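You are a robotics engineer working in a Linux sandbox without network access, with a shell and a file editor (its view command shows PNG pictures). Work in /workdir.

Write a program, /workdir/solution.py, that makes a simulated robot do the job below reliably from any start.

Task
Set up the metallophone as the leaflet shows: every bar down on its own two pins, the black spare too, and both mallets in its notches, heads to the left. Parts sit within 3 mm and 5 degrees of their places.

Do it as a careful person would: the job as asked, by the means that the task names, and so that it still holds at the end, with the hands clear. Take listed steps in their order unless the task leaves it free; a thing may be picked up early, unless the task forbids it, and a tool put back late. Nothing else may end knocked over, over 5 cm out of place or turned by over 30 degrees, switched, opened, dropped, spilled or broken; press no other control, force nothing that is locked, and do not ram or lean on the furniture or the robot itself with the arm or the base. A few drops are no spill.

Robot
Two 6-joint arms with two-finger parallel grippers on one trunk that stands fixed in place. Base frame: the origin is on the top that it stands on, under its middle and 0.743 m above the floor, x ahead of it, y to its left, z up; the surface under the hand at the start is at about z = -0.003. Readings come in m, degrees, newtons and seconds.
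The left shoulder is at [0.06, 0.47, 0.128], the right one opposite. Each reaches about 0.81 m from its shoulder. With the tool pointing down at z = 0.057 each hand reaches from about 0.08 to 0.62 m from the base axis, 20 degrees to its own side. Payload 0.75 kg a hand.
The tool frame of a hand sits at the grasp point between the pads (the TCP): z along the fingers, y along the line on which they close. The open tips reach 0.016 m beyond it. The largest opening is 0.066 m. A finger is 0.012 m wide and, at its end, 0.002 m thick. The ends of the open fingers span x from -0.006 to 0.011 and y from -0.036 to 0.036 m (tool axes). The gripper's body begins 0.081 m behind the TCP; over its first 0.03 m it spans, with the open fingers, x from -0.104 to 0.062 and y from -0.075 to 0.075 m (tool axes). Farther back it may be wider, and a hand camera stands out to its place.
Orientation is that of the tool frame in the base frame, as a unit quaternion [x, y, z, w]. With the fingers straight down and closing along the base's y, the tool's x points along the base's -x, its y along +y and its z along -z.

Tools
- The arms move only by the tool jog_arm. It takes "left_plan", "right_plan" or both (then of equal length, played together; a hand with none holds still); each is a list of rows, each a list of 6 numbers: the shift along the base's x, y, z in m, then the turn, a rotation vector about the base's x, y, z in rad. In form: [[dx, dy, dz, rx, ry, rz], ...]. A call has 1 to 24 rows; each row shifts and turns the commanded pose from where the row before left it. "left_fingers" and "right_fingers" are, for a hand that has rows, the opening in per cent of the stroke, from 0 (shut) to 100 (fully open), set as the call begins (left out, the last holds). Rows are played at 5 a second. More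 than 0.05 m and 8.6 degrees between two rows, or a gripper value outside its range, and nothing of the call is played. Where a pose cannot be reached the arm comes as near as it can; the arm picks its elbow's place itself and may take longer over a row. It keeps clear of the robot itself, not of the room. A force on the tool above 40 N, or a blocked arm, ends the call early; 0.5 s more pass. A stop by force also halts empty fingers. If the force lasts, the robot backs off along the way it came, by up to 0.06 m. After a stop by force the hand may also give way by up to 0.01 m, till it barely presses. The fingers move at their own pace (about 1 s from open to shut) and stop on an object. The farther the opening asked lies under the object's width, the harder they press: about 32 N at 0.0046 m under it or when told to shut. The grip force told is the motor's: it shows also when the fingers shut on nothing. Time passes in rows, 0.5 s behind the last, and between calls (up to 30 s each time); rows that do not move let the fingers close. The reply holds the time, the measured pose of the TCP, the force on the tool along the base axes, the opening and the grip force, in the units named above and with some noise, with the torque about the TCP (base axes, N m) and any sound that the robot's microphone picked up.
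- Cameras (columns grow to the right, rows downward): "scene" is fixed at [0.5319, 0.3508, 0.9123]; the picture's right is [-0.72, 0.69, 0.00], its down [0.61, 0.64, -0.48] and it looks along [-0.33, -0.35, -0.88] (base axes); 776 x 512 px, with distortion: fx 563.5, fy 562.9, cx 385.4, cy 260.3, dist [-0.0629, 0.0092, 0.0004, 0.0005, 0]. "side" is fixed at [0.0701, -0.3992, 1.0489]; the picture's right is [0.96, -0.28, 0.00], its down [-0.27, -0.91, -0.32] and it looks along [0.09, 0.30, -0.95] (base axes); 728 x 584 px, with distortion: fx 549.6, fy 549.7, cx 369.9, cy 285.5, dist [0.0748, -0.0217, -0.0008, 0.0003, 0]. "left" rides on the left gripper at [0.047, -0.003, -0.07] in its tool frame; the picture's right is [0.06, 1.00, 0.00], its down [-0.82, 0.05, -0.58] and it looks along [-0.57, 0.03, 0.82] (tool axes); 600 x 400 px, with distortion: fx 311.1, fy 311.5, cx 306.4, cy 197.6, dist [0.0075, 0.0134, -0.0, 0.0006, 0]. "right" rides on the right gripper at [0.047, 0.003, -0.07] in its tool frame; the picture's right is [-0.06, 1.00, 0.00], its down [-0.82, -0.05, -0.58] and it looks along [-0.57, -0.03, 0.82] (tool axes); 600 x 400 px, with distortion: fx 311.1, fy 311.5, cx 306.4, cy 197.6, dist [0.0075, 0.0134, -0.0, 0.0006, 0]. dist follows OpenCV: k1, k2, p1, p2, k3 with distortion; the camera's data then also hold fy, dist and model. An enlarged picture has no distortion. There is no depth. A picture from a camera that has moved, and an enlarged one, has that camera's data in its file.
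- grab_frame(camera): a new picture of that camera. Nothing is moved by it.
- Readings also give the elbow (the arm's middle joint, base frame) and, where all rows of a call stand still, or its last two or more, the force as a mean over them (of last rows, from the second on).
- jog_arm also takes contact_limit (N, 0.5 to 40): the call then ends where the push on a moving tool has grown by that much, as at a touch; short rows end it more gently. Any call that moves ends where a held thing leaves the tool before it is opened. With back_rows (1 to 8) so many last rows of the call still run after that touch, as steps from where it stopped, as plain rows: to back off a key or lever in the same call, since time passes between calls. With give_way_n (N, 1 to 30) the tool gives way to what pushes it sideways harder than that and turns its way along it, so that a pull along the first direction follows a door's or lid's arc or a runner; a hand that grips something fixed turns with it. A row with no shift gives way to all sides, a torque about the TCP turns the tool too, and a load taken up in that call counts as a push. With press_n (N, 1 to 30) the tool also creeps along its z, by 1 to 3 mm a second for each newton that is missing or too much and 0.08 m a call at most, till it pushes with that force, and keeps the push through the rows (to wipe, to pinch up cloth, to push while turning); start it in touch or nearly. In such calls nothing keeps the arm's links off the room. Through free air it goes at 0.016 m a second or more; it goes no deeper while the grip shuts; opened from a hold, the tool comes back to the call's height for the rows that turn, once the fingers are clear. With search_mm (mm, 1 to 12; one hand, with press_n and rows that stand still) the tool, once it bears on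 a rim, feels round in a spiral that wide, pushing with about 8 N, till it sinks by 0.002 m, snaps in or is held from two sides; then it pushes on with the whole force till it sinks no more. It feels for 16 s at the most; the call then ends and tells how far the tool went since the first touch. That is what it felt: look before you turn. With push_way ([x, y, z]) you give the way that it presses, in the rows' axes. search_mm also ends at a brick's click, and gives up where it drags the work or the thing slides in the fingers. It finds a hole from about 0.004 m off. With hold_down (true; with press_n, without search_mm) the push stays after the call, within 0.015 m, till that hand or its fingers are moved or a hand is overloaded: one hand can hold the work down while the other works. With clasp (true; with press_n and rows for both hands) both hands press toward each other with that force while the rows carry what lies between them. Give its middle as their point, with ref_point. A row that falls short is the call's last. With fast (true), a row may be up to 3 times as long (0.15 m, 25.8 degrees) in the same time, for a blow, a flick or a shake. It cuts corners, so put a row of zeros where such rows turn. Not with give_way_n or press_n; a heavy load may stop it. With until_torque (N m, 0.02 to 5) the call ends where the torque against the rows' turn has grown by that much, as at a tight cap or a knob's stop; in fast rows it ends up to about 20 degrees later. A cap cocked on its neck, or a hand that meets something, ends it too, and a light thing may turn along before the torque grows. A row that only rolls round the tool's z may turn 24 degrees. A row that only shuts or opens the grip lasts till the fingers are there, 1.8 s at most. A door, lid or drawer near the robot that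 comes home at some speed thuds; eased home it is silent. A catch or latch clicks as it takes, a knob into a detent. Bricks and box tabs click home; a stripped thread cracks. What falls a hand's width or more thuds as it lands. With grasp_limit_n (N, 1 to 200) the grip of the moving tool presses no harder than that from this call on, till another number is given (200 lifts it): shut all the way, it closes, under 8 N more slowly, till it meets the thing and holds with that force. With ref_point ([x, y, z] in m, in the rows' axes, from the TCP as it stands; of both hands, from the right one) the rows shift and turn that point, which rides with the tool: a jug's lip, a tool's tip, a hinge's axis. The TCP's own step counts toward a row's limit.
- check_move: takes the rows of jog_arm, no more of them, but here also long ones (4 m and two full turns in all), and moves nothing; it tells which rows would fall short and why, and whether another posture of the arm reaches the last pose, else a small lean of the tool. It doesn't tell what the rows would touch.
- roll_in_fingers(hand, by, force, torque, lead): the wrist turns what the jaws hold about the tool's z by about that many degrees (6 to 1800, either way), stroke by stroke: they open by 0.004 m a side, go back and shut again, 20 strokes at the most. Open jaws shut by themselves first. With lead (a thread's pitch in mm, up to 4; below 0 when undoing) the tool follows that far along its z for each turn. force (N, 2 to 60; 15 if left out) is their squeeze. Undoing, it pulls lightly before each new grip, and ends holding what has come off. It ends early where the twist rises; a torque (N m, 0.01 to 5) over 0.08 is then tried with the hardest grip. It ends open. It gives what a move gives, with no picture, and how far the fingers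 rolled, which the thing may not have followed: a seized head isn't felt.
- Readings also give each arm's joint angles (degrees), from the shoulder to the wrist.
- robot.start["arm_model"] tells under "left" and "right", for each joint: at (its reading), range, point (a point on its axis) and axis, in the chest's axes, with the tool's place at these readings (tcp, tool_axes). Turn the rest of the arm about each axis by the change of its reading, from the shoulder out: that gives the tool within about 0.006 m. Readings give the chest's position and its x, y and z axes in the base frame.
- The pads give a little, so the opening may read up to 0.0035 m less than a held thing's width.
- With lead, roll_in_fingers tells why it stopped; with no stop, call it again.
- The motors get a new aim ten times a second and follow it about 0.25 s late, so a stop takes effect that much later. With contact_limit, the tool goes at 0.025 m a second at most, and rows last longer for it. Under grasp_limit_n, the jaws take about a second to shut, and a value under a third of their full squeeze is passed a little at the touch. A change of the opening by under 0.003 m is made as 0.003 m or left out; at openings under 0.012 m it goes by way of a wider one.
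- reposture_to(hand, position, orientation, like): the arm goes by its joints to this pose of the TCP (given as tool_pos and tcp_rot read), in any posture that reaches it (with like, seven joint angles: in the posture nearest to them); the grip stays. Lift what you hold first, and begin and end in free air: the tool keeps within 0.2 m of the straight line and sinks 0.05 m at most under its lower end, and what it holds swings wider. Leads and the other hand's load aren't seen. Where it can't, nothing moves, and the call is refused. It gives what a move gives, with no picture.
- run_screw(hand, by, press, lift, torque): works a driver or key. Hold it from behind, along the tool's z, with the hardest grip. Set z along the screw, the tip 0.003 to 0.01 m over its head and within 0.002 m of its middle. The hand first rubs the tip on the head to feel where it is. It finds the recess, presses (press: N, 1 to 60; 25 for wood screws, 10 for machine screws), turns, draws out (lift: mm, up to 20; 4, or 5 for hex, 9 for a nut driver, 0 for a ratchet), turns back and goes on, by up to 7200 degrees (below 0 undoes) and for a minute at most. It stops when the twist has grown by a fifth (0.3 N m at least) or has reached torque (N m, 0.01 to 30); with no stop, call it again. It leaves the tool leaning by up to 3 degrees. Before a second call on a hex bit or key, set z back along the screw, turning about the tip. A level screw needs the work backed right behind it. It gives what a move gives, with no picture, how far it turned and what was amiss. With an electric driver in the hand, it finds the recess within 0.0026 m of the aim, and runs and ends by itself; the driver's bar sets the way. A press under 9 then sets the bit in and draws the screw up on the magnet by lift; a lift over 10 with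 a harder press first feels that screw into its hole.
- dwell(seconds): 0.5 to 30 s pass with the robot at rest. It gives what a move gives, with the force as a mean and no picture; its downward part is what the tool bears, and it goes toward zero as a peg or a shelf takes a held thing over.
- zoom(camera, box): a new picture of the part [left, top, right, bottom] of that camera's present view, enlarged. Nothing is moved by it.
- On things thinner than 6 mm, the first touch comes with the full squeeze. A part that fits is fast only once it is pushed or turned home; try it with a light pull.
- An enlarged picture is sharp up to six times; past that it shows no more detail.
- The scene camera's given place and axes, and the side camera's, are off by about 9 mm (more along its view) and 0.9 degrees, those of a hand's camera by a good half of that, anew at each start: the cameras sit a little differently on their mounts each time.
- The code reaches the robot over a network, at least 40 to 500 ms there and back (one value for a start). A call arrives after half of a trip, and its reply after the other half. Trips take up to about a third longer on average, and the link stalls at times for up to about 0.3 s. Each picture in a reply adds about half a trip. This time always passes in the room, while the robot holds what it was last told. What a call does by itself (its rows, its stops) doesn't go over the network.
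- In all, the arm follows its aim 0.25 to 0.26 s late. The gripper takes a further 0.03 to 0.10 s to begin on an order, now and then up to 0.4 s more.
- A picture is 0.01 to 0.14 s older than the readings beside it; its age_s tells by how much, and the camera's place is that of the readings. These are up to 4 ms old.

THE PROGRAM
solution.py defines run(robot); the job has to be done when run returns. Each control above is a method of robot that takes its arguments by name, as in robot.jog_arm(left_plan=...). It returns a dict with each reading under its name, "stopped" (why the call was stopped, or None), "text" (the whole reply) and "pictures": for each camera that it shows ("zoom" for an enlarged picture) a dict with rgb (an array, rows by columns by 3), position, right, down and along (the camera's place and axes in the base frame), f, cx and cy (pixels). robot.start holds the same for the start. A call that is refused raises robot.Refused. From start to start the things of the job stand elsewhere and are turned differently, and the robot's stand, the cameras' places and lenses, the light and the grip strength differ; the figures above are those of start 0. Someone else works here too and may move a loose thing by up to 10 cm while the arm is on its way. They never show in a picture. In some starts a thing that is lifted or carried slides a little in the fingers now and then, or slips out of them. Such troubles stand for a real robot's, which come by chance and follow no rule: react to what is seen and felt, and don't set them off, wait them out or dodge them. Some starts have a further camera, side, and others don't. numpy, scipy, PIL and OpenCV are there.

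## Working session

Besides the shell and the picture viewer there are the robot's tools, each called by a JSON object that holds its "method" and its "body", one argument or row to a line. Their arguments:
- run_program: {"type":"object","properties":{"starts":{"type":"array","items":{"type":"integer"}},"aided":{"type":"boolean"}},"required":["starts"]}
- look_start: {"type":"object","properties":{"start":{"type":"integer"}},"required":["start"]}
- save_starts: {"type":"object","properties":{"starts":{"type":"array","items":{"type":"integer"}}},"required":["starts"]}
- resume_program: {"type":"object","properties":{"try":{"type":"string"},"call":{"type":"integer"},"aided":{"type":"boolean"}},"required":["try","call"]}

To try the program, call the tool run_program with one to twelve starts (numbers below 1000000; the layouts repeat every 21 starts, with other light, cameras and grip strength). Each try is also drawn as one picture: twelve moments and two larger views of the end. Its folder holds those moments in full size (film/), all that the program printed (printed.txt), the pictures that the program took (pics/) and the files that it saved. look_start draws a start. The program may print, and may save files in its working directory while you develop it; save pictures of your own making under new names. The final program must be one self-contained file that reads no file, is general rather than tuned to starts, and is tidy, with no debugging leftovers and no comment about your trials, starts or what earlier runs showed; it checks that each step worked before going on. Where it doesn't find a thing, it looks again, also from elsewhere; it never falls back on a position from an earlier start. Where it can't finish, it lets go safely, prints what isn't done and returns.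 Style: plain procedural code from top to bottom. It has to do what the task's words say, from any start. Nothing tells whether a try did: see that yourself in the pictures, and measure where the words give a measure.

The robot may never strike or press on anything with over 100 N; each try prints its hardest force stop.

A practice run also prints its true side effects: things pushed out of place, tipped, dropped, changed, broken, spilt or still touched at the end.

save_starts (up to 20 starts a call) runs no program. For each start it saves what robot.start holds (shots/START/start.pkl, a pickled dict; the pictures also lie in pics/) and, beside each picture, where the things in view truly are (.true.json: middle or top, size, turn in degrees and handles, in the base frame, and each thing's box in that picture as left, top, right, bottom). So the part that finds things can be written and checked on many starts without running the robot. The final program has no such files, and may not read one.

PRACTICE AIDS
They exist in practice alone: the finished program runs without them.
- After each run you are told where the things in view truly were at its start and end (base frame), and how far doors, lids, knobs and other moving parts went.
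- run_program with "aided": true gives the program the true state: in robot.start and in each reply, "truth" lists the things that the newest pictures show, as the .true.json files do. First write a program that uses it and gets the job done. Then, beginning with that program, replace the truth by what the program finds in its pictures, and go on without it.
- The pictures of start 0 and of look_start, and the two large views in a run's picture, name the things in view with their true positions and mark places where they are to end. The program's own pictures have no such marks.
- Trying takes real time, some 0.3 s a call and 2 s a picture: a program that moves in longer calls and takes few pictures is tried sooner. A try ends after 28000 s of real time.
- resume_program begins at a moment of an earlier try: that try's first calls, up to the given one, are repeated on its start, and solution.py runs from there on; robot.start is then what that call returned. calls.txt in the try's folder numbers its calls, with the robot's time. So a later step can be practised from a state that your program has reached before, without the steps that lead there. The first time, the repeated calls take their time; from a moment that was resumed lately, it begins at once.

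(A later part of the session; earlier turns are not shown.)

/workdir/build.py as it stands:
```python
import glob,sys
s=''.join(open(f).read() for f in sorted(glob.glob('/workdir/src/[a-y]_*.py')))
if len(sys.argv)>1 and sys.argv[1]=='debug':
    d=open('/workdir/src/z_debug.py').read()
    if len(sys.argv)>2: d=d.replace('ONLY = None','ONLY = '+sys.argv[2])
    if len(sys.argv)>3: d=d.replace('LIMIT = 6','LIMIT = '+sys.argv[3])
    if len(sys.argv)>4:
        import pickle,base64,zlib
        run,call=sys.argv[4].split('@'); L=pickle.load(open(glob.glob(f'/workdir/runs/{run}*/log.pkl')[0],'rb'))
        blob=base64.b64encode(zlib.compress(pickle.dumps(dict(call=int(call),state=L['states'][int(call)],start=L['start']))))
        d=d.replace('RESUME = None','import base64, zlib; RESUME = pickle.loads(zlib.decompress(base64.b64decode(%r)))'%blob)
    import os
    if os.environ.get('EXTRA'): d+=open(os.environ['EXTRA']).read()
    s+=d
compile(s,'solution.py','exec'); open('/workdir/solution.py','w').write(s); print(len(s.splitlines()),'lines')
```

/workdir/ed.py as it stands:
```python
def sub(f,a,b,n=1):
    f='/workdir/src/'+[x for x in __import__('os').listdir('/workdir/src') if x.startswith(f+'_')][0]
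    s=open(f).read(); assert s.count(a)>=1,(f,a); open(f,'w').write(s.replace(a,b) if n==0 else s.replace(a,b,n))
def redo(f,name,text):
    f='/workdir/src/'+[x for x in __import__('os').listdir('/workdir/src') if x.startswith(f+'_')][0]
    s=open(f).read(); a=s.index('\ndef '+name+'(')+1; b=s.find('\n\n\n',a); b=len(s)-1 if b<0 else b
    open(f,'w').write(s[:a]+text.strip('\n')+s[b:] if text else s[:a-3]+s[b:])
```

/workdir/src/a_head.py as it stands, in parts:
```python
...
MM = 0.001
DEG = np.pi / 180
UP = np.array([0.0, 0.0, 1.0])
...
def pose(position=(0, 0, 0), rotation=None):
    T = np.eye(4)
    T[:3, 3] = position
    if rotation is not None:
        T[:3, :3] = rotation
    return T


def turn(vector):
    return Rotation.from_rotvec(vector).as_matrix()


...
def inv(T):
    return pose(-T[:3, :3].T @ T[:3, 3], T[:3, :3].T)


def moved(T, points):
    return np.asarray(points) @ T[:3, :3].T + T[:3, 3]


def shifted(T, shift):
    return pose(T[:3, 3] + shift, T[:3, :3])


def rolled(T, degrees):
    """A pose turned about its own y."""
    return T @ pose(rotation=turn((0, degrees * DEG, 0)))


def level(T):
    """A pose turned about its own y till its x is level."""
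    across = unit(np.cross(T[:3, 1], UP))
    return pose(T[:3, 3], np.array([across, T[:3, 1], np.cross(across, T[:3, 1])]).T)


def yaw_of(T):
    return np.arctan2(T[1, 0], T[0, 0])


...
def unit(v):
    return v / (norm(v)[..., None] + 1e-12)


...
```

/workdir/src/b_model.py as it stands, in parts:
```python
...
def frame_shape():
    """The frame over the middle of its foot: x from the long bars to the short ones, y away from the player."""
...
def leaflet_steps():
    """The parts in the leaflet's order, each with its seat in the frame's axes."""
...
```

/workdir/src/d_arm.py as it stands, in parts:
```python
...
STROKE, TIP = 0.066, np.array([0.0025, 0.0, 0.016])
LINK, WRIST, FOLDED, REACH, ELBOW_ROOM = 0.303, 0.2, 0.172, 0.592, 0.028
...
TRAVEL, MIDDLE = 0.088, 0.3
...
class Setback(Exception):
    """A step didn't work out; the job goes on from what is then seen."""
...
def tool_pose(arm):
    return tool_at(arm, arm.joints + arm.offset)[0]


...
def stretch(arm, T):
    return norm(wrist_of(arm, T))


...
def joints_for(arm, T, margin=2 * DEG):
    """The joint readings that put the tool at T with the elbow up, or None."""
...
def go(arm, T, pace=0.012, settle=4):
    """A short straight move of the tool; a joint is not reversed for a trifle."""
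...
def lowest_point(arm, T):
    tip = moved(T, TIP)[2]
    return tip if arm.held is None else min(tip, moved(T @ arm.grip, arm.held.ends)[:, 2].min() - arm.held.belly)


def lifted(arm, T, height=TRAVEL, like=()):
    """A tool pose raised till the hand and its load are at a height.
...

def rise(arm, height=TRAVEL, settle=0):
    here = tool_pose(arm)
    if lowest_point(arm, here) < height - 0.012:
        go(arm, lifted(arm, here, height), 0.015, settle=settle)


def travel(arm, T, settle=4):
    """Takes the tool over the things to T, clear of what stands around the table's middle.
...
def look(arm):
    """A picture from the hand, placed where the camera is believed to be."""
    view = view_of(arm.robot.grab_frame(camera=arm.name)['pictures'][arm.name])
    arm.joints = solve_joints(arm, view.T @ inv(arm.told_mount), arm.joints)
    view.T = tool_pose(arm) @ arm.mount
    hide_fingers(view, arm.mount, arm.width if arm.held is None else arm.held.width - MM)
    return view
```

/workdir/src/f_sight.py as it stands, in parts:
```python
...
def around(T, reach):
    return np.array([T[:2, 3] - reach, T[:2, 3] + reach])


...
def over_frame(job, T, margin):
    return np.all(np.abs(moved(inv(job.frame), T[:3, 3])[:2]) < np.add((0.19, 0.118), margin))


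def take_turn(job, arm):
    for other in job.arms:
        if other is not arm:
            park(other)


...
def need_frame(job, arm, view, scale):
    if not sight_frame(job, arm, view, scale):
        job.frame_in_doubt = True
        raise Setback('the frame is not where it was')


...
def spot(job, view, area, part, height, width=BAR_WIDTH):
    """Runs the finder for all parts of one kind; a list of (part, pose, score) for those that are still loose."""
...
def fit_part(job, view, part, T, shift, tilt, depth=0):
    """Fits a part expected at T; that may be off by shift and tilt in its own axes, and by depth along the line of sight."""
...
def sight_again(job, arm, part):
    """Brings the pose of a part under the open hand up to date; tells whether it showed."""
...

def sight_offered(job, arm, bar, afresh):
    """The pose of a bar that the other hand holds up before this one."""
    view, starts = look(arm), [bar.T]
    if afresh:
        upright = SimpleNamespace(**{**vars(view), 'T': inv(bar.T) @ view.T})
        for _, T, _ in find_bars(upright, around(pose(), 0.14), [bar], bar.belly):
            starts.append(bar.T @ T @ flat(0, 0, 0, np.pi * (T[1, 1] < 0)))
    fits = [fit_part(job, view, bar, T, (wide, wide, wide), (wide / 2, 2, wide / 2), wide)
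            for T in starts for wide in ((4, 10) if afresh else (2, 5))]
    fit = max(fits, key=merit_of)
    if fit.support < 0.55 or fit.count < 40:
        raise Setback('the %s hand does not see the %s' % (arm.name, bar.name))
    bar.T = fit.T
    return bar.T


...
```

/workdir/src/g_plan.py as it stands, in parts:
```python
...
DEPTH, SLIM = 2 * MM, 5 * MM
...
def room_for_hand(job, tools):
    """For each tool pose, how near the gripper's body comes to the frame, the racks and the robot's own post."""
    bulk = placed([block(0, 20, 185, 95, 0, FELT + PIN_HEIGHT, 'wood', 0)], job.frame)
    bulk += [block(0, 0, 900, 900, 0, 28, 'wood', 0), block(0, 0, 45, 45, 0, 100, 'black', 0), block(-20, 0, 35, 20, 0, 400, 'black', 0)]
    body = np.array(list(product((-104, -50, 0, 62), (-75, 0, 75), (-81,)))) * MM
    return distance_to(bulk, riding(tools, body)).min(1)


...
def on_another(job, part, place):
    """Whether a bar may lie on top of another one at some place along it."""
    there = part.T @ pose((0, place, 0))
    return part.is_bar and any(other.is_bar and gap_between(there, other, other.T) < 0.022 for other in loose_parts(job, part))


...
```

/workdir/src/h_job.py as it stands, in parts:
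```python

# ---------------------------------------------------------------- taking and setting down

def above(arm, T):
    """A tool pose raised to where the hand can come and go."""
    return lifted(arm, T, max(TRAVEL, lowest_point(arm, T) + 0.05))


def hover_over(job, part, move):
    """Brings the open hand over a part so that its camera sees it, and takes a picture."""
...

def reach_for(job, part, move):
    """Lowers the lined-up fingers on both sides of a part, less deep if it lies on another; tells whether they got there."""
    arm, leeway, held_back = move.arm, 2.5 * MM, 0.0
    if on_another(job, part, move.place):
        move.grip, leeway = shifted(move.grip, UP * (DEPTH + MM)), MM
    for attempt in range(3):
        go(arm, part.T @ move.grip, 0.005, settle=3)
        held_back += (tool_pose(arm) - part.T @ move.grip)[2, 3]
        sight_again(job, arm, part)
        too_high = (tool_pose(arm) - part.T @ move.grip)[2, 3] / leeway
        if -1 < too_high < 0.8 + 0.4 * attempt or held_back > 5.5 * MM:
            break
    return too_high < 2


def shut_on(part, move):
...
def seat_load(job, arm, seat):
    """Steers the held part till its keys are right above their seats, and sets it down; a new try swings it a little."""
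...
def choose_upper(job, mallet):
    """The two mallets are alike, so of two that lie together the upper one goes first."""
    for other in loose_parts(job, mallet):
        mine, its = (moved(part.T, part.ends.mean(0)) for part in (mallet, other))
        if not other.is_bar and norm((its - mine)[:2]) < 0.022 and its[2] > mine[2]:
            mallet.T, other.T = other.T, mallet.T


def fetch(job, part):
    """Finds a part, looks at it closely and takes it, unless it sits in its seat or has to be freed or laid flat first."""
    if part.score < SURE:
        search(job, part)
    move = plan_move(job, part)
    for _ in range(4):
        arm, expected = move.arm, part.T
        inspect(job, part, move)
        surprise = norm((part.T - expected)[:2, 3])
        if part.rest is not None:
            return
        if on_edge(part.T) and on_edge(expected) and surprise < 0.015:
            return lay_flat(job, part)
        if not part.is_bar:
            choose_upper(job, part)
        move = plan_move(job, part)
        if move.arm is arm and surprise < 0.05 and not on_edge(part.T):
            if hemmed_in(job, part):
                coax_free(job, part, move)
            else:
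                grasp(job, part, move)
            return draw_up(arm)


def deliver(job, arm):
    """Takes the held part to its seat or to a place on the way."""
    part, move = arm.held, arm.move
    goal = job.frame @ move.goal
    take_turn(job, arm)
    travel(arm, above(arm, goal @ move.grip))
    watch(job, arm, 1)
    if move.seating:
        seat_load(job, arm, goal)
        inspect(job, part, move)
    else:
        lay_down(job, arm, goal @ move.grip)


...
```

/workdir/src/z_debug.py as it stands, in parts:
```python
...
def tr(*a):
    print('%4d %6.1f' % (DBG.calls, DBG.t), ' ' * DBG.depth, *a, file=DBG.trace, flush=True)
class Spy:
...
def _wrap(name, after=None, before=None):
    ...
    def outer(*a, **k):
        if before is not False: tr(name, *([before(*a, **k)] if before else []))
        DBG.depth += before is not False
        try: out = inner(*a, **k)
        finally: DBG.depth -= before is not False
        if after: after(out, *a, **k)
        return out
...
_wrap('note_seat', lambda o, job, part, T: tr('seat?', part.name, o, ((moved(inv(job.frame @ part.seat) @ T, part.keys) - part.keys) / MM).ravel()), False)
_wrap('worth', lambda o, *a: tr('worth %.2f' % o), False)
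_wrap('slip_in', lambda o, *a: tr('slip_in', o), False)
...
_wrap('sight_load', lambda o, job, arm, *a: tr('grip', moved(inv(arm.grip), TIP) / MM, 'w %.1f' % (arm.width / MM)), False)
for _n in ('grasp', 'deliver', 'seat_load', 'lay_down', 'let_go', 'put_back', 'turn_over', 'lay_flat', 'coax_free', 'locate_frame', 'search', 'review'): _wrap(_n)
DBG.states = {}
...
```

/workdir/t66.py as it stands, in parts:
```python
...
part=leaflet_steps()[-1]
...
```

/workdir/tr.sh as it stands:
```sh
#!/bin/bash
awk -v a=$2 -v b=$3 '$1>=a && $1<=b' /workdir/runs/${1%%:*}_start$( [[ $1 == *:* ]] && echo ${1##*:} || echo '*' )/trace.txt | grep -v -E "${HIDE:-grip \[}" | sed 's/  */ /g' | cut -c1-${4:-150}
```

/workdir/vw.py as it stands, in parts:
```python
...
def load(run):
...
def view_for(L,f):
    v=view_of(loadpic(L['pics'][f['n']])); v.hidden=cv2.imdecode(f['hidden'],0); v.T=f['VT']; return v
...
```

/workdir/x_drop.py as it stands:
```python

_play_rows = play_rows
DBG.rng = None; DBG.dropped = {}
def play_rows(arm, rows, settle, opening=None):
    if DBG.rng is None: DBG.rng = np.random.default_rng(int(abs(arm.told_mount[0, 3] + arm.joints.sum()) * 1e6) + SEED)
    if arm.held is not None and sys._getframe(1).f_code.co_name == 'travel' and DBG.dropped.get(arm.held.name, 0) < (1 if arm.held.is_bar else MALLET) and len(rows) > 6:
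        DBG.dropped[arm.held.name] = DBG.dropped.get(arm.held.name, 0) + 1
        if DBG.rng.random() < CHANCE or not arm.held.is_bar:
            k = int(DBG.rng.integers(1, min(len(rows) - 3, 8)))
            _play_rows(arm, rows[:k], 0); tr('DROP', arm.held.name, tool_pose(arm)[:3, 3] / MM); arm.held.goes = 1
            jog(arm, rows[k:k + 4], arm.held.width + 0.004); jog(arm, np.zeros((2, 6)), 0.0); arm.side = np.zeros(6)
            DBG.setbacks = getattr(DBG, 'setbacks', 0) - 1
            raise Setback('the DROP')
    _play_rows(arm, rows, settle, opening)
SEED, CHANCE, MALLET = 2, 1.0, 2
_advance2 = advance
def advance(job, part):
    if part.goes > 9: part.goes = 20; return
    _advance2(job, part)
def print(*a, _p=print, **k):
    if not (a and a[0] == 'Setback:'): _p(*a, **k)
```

```bash
cd /workdir && cat > e9.py <<'E'
from ed import *
sub('f','''def sight_offered(''','''def gauge_slope(job, arm, mallet):
    """Looks at a mallet under the hand from one side as well, since its height and slope hardly show from above."""
    tool = inv(mallet.T) @ tool_pose(arm)
    sides = [above(arm, rolled(mallet.T, roll) @ tool) for roll in (-25, 25)]
    sides = [T for T in sides if joints_for(arm, T) is not None]
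    if not sides:
        return
    travel(arm, min(sides, key=lambda T: abs(stretch(arm, T) - (FOLDED + REACH) / 2)))
    view, eye = look(arm), (tool @ arm.mount)[:3, 3]
    if over_frame(job, mallet.T, 0):
        need_frame(job, arm, view, 1)
    starts = [rolled(mallet.T, np.arctan2(eye[0], eye[2]) / DEG) @ pose(rotation=turn((slope * DEG, 0, 0)))
              for slope in range(-16, 13, 4)]
    fit = max((fit_part(job, view, mallet, T, (1, 5, 7), (2, 1, 0.3)) for T in starts), key=merit_of)
    if fit.found:
        mallet.T = level(fit.T)


def sight_offered(''')
redo('h','above','')
sub('d','''def rise(arm''','''def above(arm, T):
    """A tool pose raised to where the hand can come and go."""
    return lifted(arm, T, max(TRAVEL, lowest_point(arm, T) + 0.05))


def rise(arm''')
sub('h','''            choose_upper(job, part)
''','''            choose_upper(job, part)
            if part.strayed_from is not None or part.missed:
                gauge_slope(job, arm, part)
''')
redo('h','reach_for','''
def reach_for(job, part, move):
    """Lowers the lined-up fingers on both sides of a part, less deep if it lies on another; tells whether they got there."""
    arm, leeway, held_back = move.arm, 2.5 * MM, 0.0
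    if on_another(job, part, move.place):
        move.grip, leeway = shifted(move.grip, UP * (DEPTH + MM)), MM
    for attempt in range(3):
        go(arm, part.T @ move.grip, 0.005, settle=3)
        held_back += (tool_pose(arm) - part.T @ move.grip)[2, 3]
        sight_again(job, arm, part)
        too_high = (tool_pose(arm) - part.T @ move.grip)[2, 3] / leeway
        if -1 < too_high < 0.8 + 0.4 * attempt or (held_back > 5.5 * MM and too_high > -2):
            break
    return too_high < 2
''')
sub('h','''    if move.seating:
        seat_load(job, arm, goal)''','''    if move.seating and gripped_at_notch(arm):
        move.tries = 2
        raise Setback('the fingers are in the way of a notch')
    if move.seating:
        seat_load(job, arm, goal)''')
sub('h','''def deliver(''','''def gripped_at_notch(arm):
    """Whether the hand holds a mallet just where that has to lie in a notch."""
    return not arm.held.is_bar and np.abs(arm.held.keys[:, 1] - moved(inv(arm.grip), TIP)[1]).min() < 0.012


def deliver(''')
sub('z',"'coax_free', ","'coax_free', ")
sub('z',"_wrap('worth'","_wrap('gauge_slope', lambda o, job, arm, part: tr('gauged', part.T[:3, 3] / MM, 'yaw %.1f tilt %.1f' % (yaw_of(level(part.T)) / DEG, np.degrees(np.arcsin(part.T[2, 1])))))\n_wrap('worth'")
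E
python3 e9.py; sed -n 1,12p src/h_job.py; python3 build.py debug None 12 037_start102@692
```

```text
# ---------------------------------------------------------------- taking and setting dow


def hover_over(job, part, move):
    """Brings the open hand over a part so that its camera sees it, and takes a picture."""
    arm = move.arm
    take_turn(job, arm)
    ahead = 0.012 if part.is_bar else 0.08 + move.way * (0.092 - move.place)
    for share in (1, 0.5, 0):
        T = above(arm, level(part.T) @ pose((0, share * ahead * move.way, 0)) @ move.grip)
2137 lines
```

```bash
cd /workdir && python3 - <<'E'
from ed import *
sub('h','taking and setting dow\n\n\n','taking and setting down\n\n')
E
sed -n 1,6p src/h_job.py; python3 build.py debug None 12 037_start102@692
```

```text
# ---------------------------------------------------------------- taking and setting down

def hover_over(job, part, move):
    """Brings the open hand over a part so that its camera sees it, and takes a picture."""
2136 lines
```

{"method": "resume_program", "body": {
  "try": "037_start102",
  "call": 692,
  "aided": true
}}

```text
start 102: the program ran to its end; ended at 1766 s after 122 calls; force stops 0; side effects: none; picture: runs/038_start102/film.png
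truly, at the start (base frame, m): metallophone frame middle [0.243, -0.021, 0.025], turned -88.0 degrees; long red bar middle [0.17, 0.314, 0.015], turned 19.0 degrees; long orange bar middle [0.392, -0.32, 0.015], turned 11.0 degrees; long yellow bar middle [0.297, 0.358, 0.015], turned 19.0 degrees; long green bar middle [0.569, -0.286, 0.015], turned 11.0 degrees; long teal bar middle [0.085, 0.284, 0.015], turned 19.0 degrees; long blue bar middle [0.48, -0.303, 0.015], turned 11.0 degrees; long purple bar middle [0.34, 0.373, 0.015], turned 19.0 degrees; short red bar middle [0.525, -0.295, 0.015], turned 11.0 degrees; short orange bar middle [0.212, 0.328, 0.015], turned 19.0 degrees; short yellow bar middle [0.348, -0.329, 0.015], turned 11.0 degrees; short green bar middle [0.613, -0.278, 0.015], turned 11.0 degrees; short teal bar middle [0.127, 0.299, 0.015], turned 19.0 degrees; short blue bar middle [0.436, -0.312, 0.015], turned 11.0 degrees; spare black bar middle [0.255, 0.343, 0.015], turned 19.0 degrees; ball mallet middle [0.432, -0.035, 0.017], turned -81.0 degrees
truly, at the end (base frame, m): metallophone frame middle [0.243, -0.02, 0.025], turned -88.0 degrees; long red bar middle [0.263, 0.143, 0.043], turned -88.0 degrees; long orange bar middle [0.265, 0.116, 0.043], turned -88.0 degrees; long yellow bar middle [0.265, 0.089, 0.043], turned -88.0 degrees; long green bar middle [0.267, 0.062, 0.043], turned -88.0 degrees; long teal bar middle [0.267, 0.035, 0.043], turned -87.0 degrees; long blue bar middle [0.268, 0.008, 0.043], turned -88.0 degrees; long purple bar middle [0.269, -0.019, 0.043], turned -89.0 degrees; short red bar middle [0.27, -0.046, 0.043], turned -88.0 degrees; short orange bar middle [0.271, -0.072, 0.043], turned -88.0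 degrees; short yellow bar middle [0.271, -0.099, 0.043], turned -88.0 degrees; short green bar middle [0.272, -0.126, 0.043], turned -88.0 degrees; short teal bar middle [0.275, -0.153, 0.043], turned -88.0 degrees; short blue bar middle [0.276, -0.18, 0.043], turned -88.0 degrees; spare black bar middle [0.35, -0.128, 0.023], turned -178.0 degrees; ball mallet middle [0.138, -0.025, 0.024], turned -88.0 degrees
Setback: the fingers did not get down beside the first mallet
The metallophone is set up.
setbacks 1 calls 814 pics 42 robot time 1764 real 1500
```

```bash
cd /workdir && HIDE="spot|worth|seat\?|frame sup|misfit| (red|orange|yellow|green|teal|blue|purple|black) sup" ./tr.sh 038:102 692 735 150 | head -120
```

```text
 692 0.0 advance ======== first mallet
 692 0.0 plan right cost 3.0 way 1 place 60 open 12 lean 0 seat
 692 0.0 inspect
 693 1525.5 travel r [242.3 -91.2 104. ] left [-1.2 -2.7 0.4] [ 0.2 -0. -0.1] w 66.0
 694 1525.5 fit#3 ball sup 0.54 n 4 off 0.7 [0.6 0.2 3. ] [-3. -0. -0.2] 0.3 0.8
 694 1525.5 fit#4 ball sup 0.64 n 13 off 0.9 [1. 1. 6.5] [-5.2 0. -0.2] 0.8 0.3
 694 1525.5 fit#5 ball sup 0.00 n 0 off 0.0 [0. 0. 0.] [0. 0. 0.] 
 694 1525.5 fit#6 ball sup 0.07 n 0 off 0.4 [-0.8 0.1 -0.9] [ 0.8 0. -0.1] 0.1
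 694 1525.5 fit#7 ball sup 0.63 n 2 off 0.3 [0.2 0. 1.7] [-1.6 -0. -0.1] 0.6
 694 1525.5 fit#8 ball sup 0.65 n 10 off 1.1 [0.1 1. 8.4] [-6.9 0. -0.5] 0.7 0.3
 694 1525.5 fit#9 ball sup 0.72 n 21 off 1.3 [-0.9 -0.6 -4.4] [ 0.9 -0. -0.5] 0.7 0.8
 694 1525.5 at [343.5 94.2 47.6] yaw -179.8 tilt 0.9 roll -0 
 694 1525.5 gauge_slope
 695 1530.8 travel r [227. -94.9 103.8] left [-1.5 -1.5 -2.2] [-0.3 0.4 -0.2] w 66.0
 696 1530.8 fit#13 ball sup 0.15 n 4 off 1.1 [-0.5 2.3 0.4] [ 1.3 -0. 0.1] 0.1 0.3
 696 1530.8 fit#14 ball sup 0.11 n 3 off 2.1 [-1.5 5.5 3.3] [ 1.4 -0. 0. ] 0.1 0.1
 696 1530.8 fit#15 ball sup 0.20 n 6 off 1.7 [-1. 4. 1.1] [ 1.6 -0. 0.1] 0.1 0.3
 696 1530.8 fit#16 ball sup 0.31 n 9 off 1.3 [-0.8 4. -1.6] [ 1.2 -0. 0. ] 0.3 0.4
 696 1530.8 fit#17 ball sup 0.32 n 10 off 1.0 [-0.5 3.1 -2.6] [ 1. -0. 0.] 0.3 0.4
 696 1530.8 fit#18 ball sup 0.32 n 10 off 1.3 [-0.7 2.7 -1. ] [ 1.6 -0. 0.1] 0.2 0.5
 696 1530.8 fit#19 ball sup 0.37 n 11 off 0.8 [-0.3 1.7 -3.5] [ 1.1 -0. 0. ] 0.2 0.5
 696 1530.8 fit#20 ball sup 0.30 n 10 off 0.9 [-0.5 2.1 -2.5] [ 1. -0. 0.] 0.3 0.3
 696 1530.8 gauged [343.5 94.2 47.6] yaw -179.8 tilt 0.9
 696 1530.8 plan right cost 2.6 way 1 place 148 open 12 lean 0 seat
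 696 1530.8 inspect
 697 1536.9 travel r [344.2 -75.2 110.8] left [ 0.8 -1.9 -3.5] [-0.4 -0.2 0.2] w 66.0
 698 1536.9 fit#24 ball sup 0.76 n 26 off 0.3 [-0.2 0.5 -1.4] [ 1.1 0. -0.3] 0.9 0.7
 698 1536.9 fit#25 ball sup 0.82 n 44 off 2.1 [ 1.4 12.2 5.3] [ 1.5 -0. -1.1] 1.0 0.6
 698 1536.9 fit#26 ball sup 0.74 n 29 off 2.1 [18.5 -0.3 -1.8] [ 2.1 -0. 11.7] 0.8 0.7
 698 1536.9 fit#27 ball sup 0.77 n 18 off 1.0 [0.9 0.9 3. ] [-0.8 0. 1.1] 1.0 0.7
 698 1536.9 fit#28 ball sup 0.79 n 32 off 0.8 [ 1.6 2.5 -1.1] [ 2.1 -0. -0.4] 0.7 0.9
 698 1536.9 fit#29 ball sup 0.84 n 13 off 0.7 [-1.2 -0.2 3.7] [-3. -0. -0.2] 0.8
 698 1536.9 fit#30 ball sup 0.70 n 29 off 0.9 [-1.7 0.1 -0.7] [-0.5 -0. -1.2] 0.7 0.7
 698 1536.9 fit#31 ball sup 0.84 n 11 off 0.7 [ 1.4 -0.8 -0.1] [-0.8 -0. 0.5] 0.8
 698 1536.9 at [323.6 109.4 37.7] yaw -165.9 tilt -3.0 roll -0 
 698 1536.9 gauge_slope
 699 1542.7 travel r [316.2 -86. 138.6] left [0.2 2.2 2. ] [-0.1 0.1 0.4] w 66.0
 700 1542.7 fit#36 ball sup 0.79 n 7 off 0.6 [-0. -1.7 3.2] [ 0. -0. 0.] 1.0 0.5
 700 1542.7 fit#37 ball sup 0.44 n 5 off 1.1 [-0.5 -0.1 4.9] [ 0.8 -0. 0.1] 0.0 0.5
 700 1542.7 fit#38 ball sup 0.37 n 7 off 1.9 [-0.8 1.9 6.3] [ 1.8 -0. 0.1] 0.6 0.2
 700 1542.7 fit#39 ball sup 0.60 n 12 off 1.3 [-0.4 -0.9 8.1] [ 0.1 -0. 0. ] 0.9 0.3
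 700 1542.7 fit#40 ball sup 0.22 n 6 off 1.8 [ 0.1 -4.4 11.3] [-1.3 0. -0. ] 0.1 0.4
 700 1542.7 fit#41 ball sup 0.39 n 4 off 1.7 [ 0.6 0. -7.9] [-1.3 0. -0.1] 0.4
 700 1542.7 fit#42 ball sup 0.26 n 2 off 1.8 [ 0.7 0. -8.7] [-1.2 -0. -0.1] 0.3
 700 1542.7 fit#43 ball sup 0.15 n 1 off 1.6 [ 0.5 0. -8. ] [-1.1 0. -0.1] 0.2
 700 1542.7 gauged [323.6 109.4 37.7] yaw -165.9 tilt -3.0
 700 1542.7 plan right cost 1.9 way 1 place 148 open 20 lean 12 seat
 700 1542.7 grasp
 701 1548.4 travel r [361.3 -31.5 103.8] left [ 1. -1.4 -3.4] [-0.1 -0.2 -0.4] w 66.0
 703 1553.3 down r [361.5 -32.5 61.2] left [-2.4 -1.2 -0.1] [ 0.1 -0. 0.3] w 19.8
 704 1553.3 fit#44 ball sup 0.31 n 5 off 0.6 [ 1.2 -0. 0. ] [-0. -0. -0.] 0.3
 704 1553.3 fit#45 ball sup 0.70 n 11 off 1.8 [ 9.5 0.3 -1.4] [ 1.4 -0. 3.4] 0.7
 704 1553.3 tip [ 3.7 149. 15.2] False
 704 1553.3 SETBACK the fingers did not get down beside the first mallet
 704 1553.3 advance ======== first mallet
 704 1553.3 plan right cost 2.1 way 1 place 126 open 12 lean 0 seat
 704 1553.3 inspect
 705 1556.2 go r [359.2 -34.1 103.8] left [0.8 1.5 2.5] [-0.2 0. -0.6] w 19.8
 706 1558.2 travel r [364.9 -55.3 104.1] left [ 1.2 -0.1 -1. ] [ 0.1 -0.1 0.4] w 66.0
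 707 1558.2 fit#49 ball sup 0.88 n 18 off 1.2 [1.3 0.5 3.9] [-2.3 0. 1.6] 1.0 0.8
 707 1558.2 fit#50 ball sup 0.70 n 22 off 1.4 [ 2. 0.4 12.1] [-8.9 -0. 1.4] 0.6 0.9
 707 1558.2 at [317. 102.9 41.6] yaw -163.4 tilt -2.3 roll -0 
 707 1558.2 gauge_slope
 708 1563.0 travel r [339.7 -64.8 145.9] left [-0.3 0.2 1.5] [ 0.3 -0.3 0.6] w 66.0
 709 1563.0 fit#57 ball sup 0.23 n 4 off 1.1 [ 0. -3.7 6.2] [-0.4 -0. 0. ] 0.2 0.1
 709 1563.0 fit#58 ball sup 0.51 n 22 off 3.7 [-1.7 -0.5 21.9] [0.4 0. 0. ] 0.3 0.8
 709 1563.0 fit#59 ball sup 0.52 n 22 off 3.2 [-1.4 -2.1 21.6] [-2. 0. -0.1] 0.3 0.8
 709 1563.0 fit#60 ball sup 0.42 n 4 off 0.8 [-0.3 -0.3 3.8] [ 0.5 -0. 0. ] 0.4
 709 1563.0 fit#61 ball sup 0.43 n 8 off 0.9 [-0.6 2.5 2.1] [ 0.5 0. -0. ] 0.6 0.3
 709 1563.0 fit#62 ball sup 0.33 n 15 off 2.7 [-0. -5. 17.5] [-2.8 0. -0.1] 0.4 0.3
 709 1563.0 fit#63 ball sup 0.25 n 2 off 0.8 [ 0.3 0. -4.3] [-0.5 -0. -0. ] 0.3
 709 1563.0 fit#64 ball sup 0.21 n 2 off 1.6 [ 0.5 0. -8.6] [-0.9 0. -0.1] 0.2
 709 1563.0 gauged [317. 102.9 41.6] yaw -163.4 tilt -2.3
 709 1563.0 plan right cost 1.6 way 1 place 126 open 12 lean 0 seat
 709 1563.0 grasp
 710 1567.8 travel r [352.4 -15.8 104.1] left [-0.3 -2.2 -0.4] [-0. 0.1 -0.1] w 66.0
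 712 1572.9 down r [352.7 -16.6 67.9] left [-1. 0.9 -0.3] [ 0.4 0. -0. ] w 12.2
 713 1572.9 fit#65 ball sup 0.71 n 28 off 2.2 [-1.4 0.6 7.3] [-2.5 0. -0. ] 0.6 0.9
 713 1572.9 tip [ 1.8 124. 13. ] True
 714 1576.8 down r [354.5 -18.1 69.7] left [-0.3 -0. 0.2] [ 0. -0. 0.3] w 12.2
 715 1576.8 fit#66 ball sup 0.79 n 28 off 0.3 [-0.1 0.5 0.6] [ 0.1 0. -0.1] 0.8 0.8
 715 1576.8 tip [ 0. 125.7 14.5] True
 716 1579.7 go r [353.9 -17. 50. ] left [-0.5 1.8 -0.5] [ 0.1 -0. -0.3] w 11.9
 717 1579.7 fit#67 ball sup 0.54 n 16 off 0.7 [-1.4 -0. 0.6] [-0.6 -0. -0.4] 0.1 0.7
 717 1579.7 fit#68 ball sup 0.46 n 15 off 0.3 [-1.2 -0.2 1.7] [-1.3 0. -0.3] 0.0 0.7
 717 1579.7 tip [ 0.1 124.8 -6.4] False
 719 1583.8 go r [352.8 -16.4 70.3] left [-0.1 1.6 -0.1] [ 0.3 0.2 -0. ] w 5.3
 720 1585.2 go r [352.7 -14.7 118.2] left [-0.7 -0.3 0.4] [-0. 0.1 0.2] w 5.3
 720 1585.2 deliver
 721 1588.7 travel r [172.4 -44.6 108.7] left [ 3. -0.9 3.5] [ 0.2 -0.6 -0.2] w 5.3
 722 1588.7 fit#69 ball sup 0.27 n 11 off 3.1 [-2.8 0.7 -0.4] [ 0.2 0. -1.1] 0.1 0.4
 722 1588.7 fit#70 ball sup 0.52 n 19 off 3.7 [-3.2 15.3 6. ] [-3.2 -0. -1.4] 0.3 0.7
 722 1588.7 fit#71 ball sup 0.97 n 29 off 2.3 [-0.6 36.5 17.9] [-11.1 -0. -0.1] 1.0 0.9
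 722 1588.7 grip [ 0.4 91.6 -6.5] w 5.3
 722 1588.7 seat_load
 723 1594.5 down r [171.1 -7.1 47.8] left [-0.3 0.7 1. ] [ 0.6 -0.2 0.3] w 5.3
 724 1594.5 fit#75 ball sup 0.91 n 27 off 0.1 [ 0.1 -0. 0.2] [-0.1 -0. 0. ] 1.0 0.8
 724 1594.5 grip [ 0.4 91.6 -6.5] w 5.3
 725 1598.8 down r [171.1 -7.1 47.8] left [ 0.2 -0.6 -0.2] [ 0. 0. -0.1] w 5.3
 726 1598.8 fit#77 ball sup 0.91 n 26 off 0.0 [0. 0. 0.] [-0. -0. 0.] 1.0 0.8
 726 1598.8 grip [ 0.4 91.6 -6.5] w 5.3
 727 1601.5 go r [171.1 -7.1 36.3] left [-0.4 0.8 -0.1] [ 0. 0.1 -0. ] w 5.3
 728 1601.5 fit#79 ball sup 0.92 n 26 off 0.4 [ 0.3 0.1 -0.3] [0.3 0. 0.2] 1.0 0.8
 728 1601.5 grip [ 0.4 91.5 -6.6] w 5.3
 729 1603.5 go r [170.8 -6.8 35.3] left [-0.2 0.2 -0.3] [0.1 0. 0.1] w 5.3
 729 1603.5 slip_in True
 729 1603.5 let_go
 731 1606.9 go r [168.9 -7.2 54.9] left [-0.1 0.8 1.7] [-0.3 0.1 0.1] w 11.2
 732 1608.2 go r [168.8 -6.4 103.1] left [-0.2 0.6 1.4] [-0. -0. -0.] w 11.2
 732 1608.2 inspect
 733 1610.0 travel r [171.8 -52.6 103.2] left [ 4.4 -2.2 -0.2] [ 0.5 -0.3 -0. ] w 66.0
 734 1610.0 fit#84 ball sup 0.91 n 45 off 0.8 [ 0.9 2. -0.1] [ 0. -0. 0.1] 1.0 0.8
 734 1610.0 at [168.6 76.8 27.2] yaw -178.6 tilt 0.0 roll -0 SEATED
 734 1610.0 advance ======== second mallet
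 734 1610.0 plan right cost 1.1 way 1 place 126 open 27 lean 12 seat
 734 1610.0 inspect
 735 1615.3 travel r [ 441.1 -100.4 103.6] left [ 2. -2.6 -1.2] [-0.1 -0. -0.2] w 66.0
```

```bash
cd /workdir && python3 vw.py 038:102 3 0.9 9 19 25 39 50 59; python3 - <<'E'
import pickle
L=pickle.load(open('/workdir/runs/038_start102/log.pkl','rb'))
for n,t in L['truth']:
    if n in (694,698,707):
        for x in (t if isinstance(t,list) else t.get('things',[])):
            if 'mallet' in str(x): print(n,x)
E
```

```text
(42, 42)
694 {'name': 'ball mallet', 'centre': [0.432, -0.035, 0.017], 'size': [0.244, 0.022, 0.022], 'yaw': -82.0, 'tilt': 9, 'foot_top_z': [0.005, 0.03]}
698 {'name': 'ball mallet', 'centre': [0.432, -0.035, 0.017], 'size': [0.244, 0.022, 0.022], 'yaw': -82.0, 'tilt': 9, 'foot_top_z': [0.005, 0.03]}
707 {'name': 'ball mallet', 'centre': [0.432, -0.035, 0.017], 'size': [0.244, 0.022, 0.022], 'yaw': -82.0, 'tilt': 9, 'foot_top_z': [0.005, 0.03]}
```

View /workdir/m0.png

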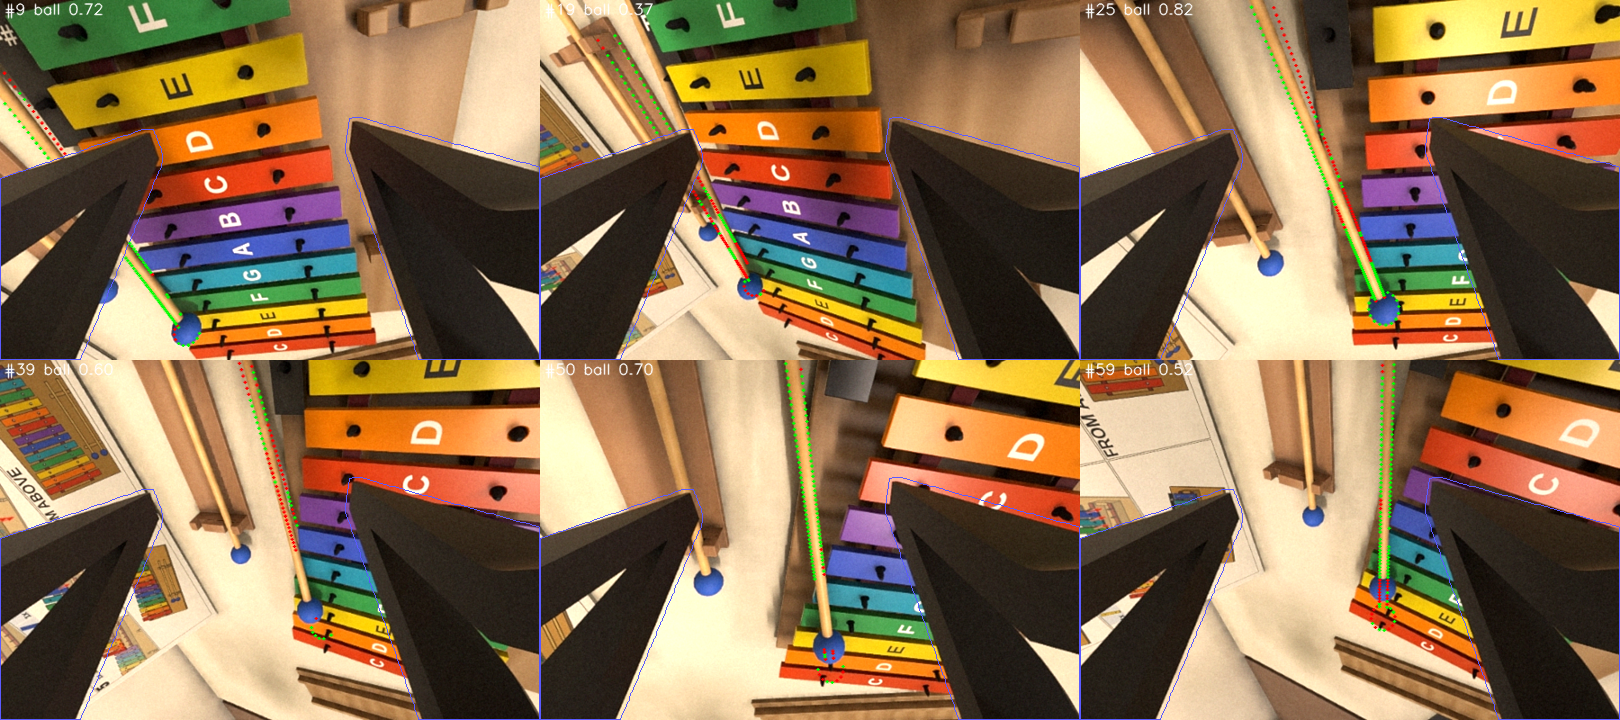

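```bash
cd /workdir && cat > t67.py <<'E'
from vw import *
def job_at(L,n):
    st=pickle.loads(L['states'][max(k for k in L['states'] if k<=n)])
    job=SimpleNamespace(parts=leaflet_steps(),frame_shape=frame_shape(),**st['job'])
    for p,f in zip(job.parts,st['parts']): vars(p).update(f)
    return job
L=load('038:102')
for pair in [(694,696),(698,700),(707,709),(698,709),(696,707)]:
    job=job_at(L,pair[0]); m=job.parts[-2]; sights=[]
    for n in pair:
        f=[f for f in L['fits'] if f['n']==n and f['what']=='ball']; v=view_for(L,f[0])
        if n==pair[0]: m.T=level(v.T@max(f,key=lambda f:f['count'])['T'])
        got=[(T,s) for th,T,s in spot(job,v,around(m.T,0.25),m,m.T[2,3]) if th is m]
        print(n,[(np.round(T[:3,3]/MM),round(yaw_of(T)/DEG,1),round(s,2)) for T,s in got])
        sights+=[(v.T[:3,3],T) for T,s in got]
    if len(sights)<2: continue
    rays=[unit(T[:3,3]-eye) for eye,T in sights]; normals=[np.cross(r,T[:3,1]) for r,(e,T) in zip(rays,sights)]
    P=[np.eye(3)-np.outer(r,r) for r in rays]
    head=np.linalg.solve(sum(P),sum(p@e for p,(e,_) in zip(P,sights)))
    along=unit(np.cross(*normals)); along*=np.sign(along@m.T[:3,1])
    T=level(pose(head,np.outer(along,[0,1,0])))
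    fit=fit_part(job,v,m,T,(1,2,2),(1,1,0.5),4)
    print('  ->',np.round(head/MM),'yaw %.1f slope %.1f'%(yaw_of(T)/DEG,np.degrees(np.arcsin(along[2]))),'angle %.0f'%np.degrees(np.arccos(unit(normals[0])@unit(normals[1]))),'fit %.2f n %d'%(fit.support,fit.count),np.round(fit.T[:3,3]/MM),'%.1f'%np.degrees(np.arcsin(fit.T[2,1])))
E
python3 t67.py
```

```text
694 [(array([342.,  89.,  48.]), np.float64(-178.5), np.float32(0.56))]
696 [(array([343.,  87.,  48.]), np.float64(90.8), np.float32(0.35))]
  -> [337.  79.  52.] yaw 155.2 slope 23.6 angle 130 fit 0.52 n 21 [340.  81.  55.] 23.3
698 [(array([326.,  68.,  62.]), np.float64(-167.3), np.float32(0.84))]
700 [(array([329.,  67.,  62.]), np.float64(-172.5), np.float32(0.76))]
  -> [327.  59.  68.] yaw -161.5 slope -18.4 angle 14 fit 0.95 n 42 [327.  60.  64.] -16.9
707 [(array([320.,  89.,  50.]), np.float64(-163.5), np.float32(0.89))]
709 [(array([327.,  82.,  50.]), np.float64(-167.3), np.float32(0.64))]
  -> [326.  64.  64.] yaw -162.3 slope -13.1 angle 16 fit 0.96 n 41 [327.  63.  62.] -13.3
698 [(array([326.,  68.,  62.]), np.float64(-167.3), np.float32(0.84))]
709 [(array([326.,  65.,  62.]), np.float64(-166.5), np.float32(0.59))]
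  -> [326.  61.  66.] yaw -170.0 slope 9.2 angle 4 fit 0.83 n 40 [327.  62.  63.] 9.1
696 [(array([346.,  91.,  46.]), np.float64(90.8), np.float32(0.4))]
707 [(array([318., 101.,  46.]), np.float64(-164.2), np.float32(0.9))]
  -> [326.  66.  62.] yaw -166.3 slope 25.3 angle 100 fit 0.80 n 33 [326.  63.  63.] 26.9
```

```bash
cd /workdir && cat > e9.py <<'E'
from ed import *
redo('f','gauge_slope','''
def crossing(sights):
    """The pose of a mallet that two eyes saw, each as lying level at some pose of its own."""
    rays = [unit(T[:3, 3] - eye) for eye, T in sights]
    aside = [np.eye(3) - np.outer(ray, ray) for ray in rays]
    head = np.linalg.solve(sum(aside), sum(P @ eye for P, (eye, _) in zip(aside, sights)))
    along = unit(np.cross(*(np.cross(ray, T[:3, 1]) for ray, (_, T) in zip(rays, sights))))
    return level(pose(head, np.outer(along * np.sign(along @ sights[0][1][:3, 1]), (0, 1, 0))))
''')
redo('h','hover_over','''
def look_from(job, arm, T, part):
    """Takes a picture of a part from a tool pose, and places it by the frame if that is there."""
    take_turn(job, arm)
    travel(arm, T)
    view = look(arm)
    if over_frame(job, part.T, 0):
        need_frame(job, arm, view, 1)
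    return view


def lookout(part, move):
    """The pose of the open hand over a part from which its camera sees that well."""
    ahead = 0.012 if part.is_bar else 0.08 + move.way * (0.092 - move.place)
    for share in (1, 0.5, 0):
        T = above(move.arm, level(part.T) @ pose((0, share * ahead * move.way, 0)) @ move.grip)
        if joints_for(move.arm, T) is not None:
            break
    return T


def hover_over(job, part, move):
    return look_from(job, move.arm, lookout(part, move), part)


def gauge_slope(job, mallet, move):
    """Looks at a mallet from two sides, since its height and slope hardly show in one picture."""
    arm, T, sights = move.arm, mallet.T, []
    for roll in (-20, 20, 0):
        side = lifted(arm, rolled(T, roll) @ inv(T) @ lookout(mallet, move))
        if joints_for(arm, side, 9 * DEG) is not None and room_for_hand(job, side[None])[0] > 0.02:
            view = look_from(job, arm, side, mallet)
            found = spot(job, view, around(T, 0.25), mallet, T[2, 3])
            sights += [(view.T[:3, 3], seen) for thing, seen, score in found if thing is mallet and score > 0.5]
        if len(sights) == 2:
            fit = fit_part(job, view, mallet, crossing(sights), (1, 2, 2), (1, 1, 0.5), 3)
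            mallet.T = level(fit.T) if fit.found else T
            return
''')
sub('h',"gauge_slope(job, arm, part)","gauge_slope(job, part, move)")
sub('z',"lambda o, job, arm, part: tr('gauged'","lambda o, job, part, m: tr('gauged'")
E
python3 e9.py; grep -n "def fetch" -A28 src/h_job.py; sed -i 's/^SEED, CHANCE, MALLET = .*/SEED, CHANCE, MALLET = 3, 0.0, 3/' x_drop.py; grep -n "advance ======== first mallet" runs/037_start111/trace.txt runs/037_start100/trace.txt runs/037_start117/trace.txt runs/037_start102/trace.txt| head -20
```

```text
307:def fetch(job, part):
308-    """Finds a part, looks at it closely and takes it, unless it sits in its seat or has to be freed or laid flat first."""
309-    if part.score < SURE:
310-        search(job, part)
311-    move = plan_move(job, part)
312-    for _ in range(4):
313-        arm, expected = move.arm, part.T
314-        inspect(job, part, move)
315-        surprise = norm((part.T - expected)[:2, 3])
316-        if part.rest is not None:
317-            return
318-        if on_edge(part.T) and on_edge(expected) and surprise < 0.015:
319-            return lay_flat(job, part)
320-        if not part.is_bar:
321-            choose_upper(job, part)
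322-            if part.strayed_from is not None or part.missed:
323-                gauge_slope(job, part, move)
324-        move = plan_move(job, part)
325-        if move.arm is arm and surprise < 0.05 and not on_edge(part.T):
326-            if hemmed_in(job, part):
327-                coax_free(job, part, move)
328-            else:
329-                grasp(job, part, move)
330-            return draw_up(arm)
331-
332-
333-def gripped_at_notch(arm):
334-    """Whether the hand holds a mallet just where that has to lie in a notch."""
335-    return not arm.held.is_bar and np.abs(arm.held.keys[:, 1] - moved(inv(arm.grip), TIP)[1]).min() < 0.012
runs/037_start111/trace.txt:1899: 655 1575.0  advance ======== first mallet
runs/037_start111/trace.txt:1932: 672 1618.3  advance ======== first mallet
runs/037_start100/trace.txt:2433: 779 1819.8  advance ======== first mallet
runs/037_start100/trace.txt:2464: 797 1861.3  advance ======== first mallet
runs/037_start100/trace.txt:2489: 799 1864.8  advance ======== first mallet
runs/037_start100/trace.txt:2520: 812 1895.6  advance ======== first mallet
runs/037_start100/trace.txt:2551: 825 1918.3  advance ======== first mallet
runs/037_start100/trace.txt:2579: 836 1938.8  advance ======== first mallet
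runs/037_start100/trace.txt:2608: 852 1967.2  advance ======== first mallet
runs/037_start100/trace.txt:2625: 854 1970.1  advance ======== first mallet
runs/037_start117/trace.txt:2334: 795 1881.5  advance ======== first mallet
runs/037_start117/trace.txt:2364: 812 1921.5  advance ======== first mallet
runs/037_start117/trace.txt:2498: 848 2000.1  advance ======== first mallet
runs/037_start117/trace.txt:2547: 866 2036.6  advance ======== first mallet
runs/037_start102/trace.txt:1970: 671 1478.0  advance ======== first mallet
runs/037_start102/trace.txt:2009: 692 1521.1  advance ======== first mallet
runs/037_start102/trace.txt:2080: 704 1547.8  advance ======== first mallet
runs/037_start102/trace.txt:2123: 715 1568.5  advance ======== first mallet
runs/037_start102/trace.txt:2166: 726 1590.5  advance ======== first mallet
runs/037_start102/trace.txt:2208: 736 1610.3  advance ======== first mallet
```

```bash
cd /workdir && EXTRA=x_drop.py python3 build.py debug None 40
```

```text
2171 lines
```

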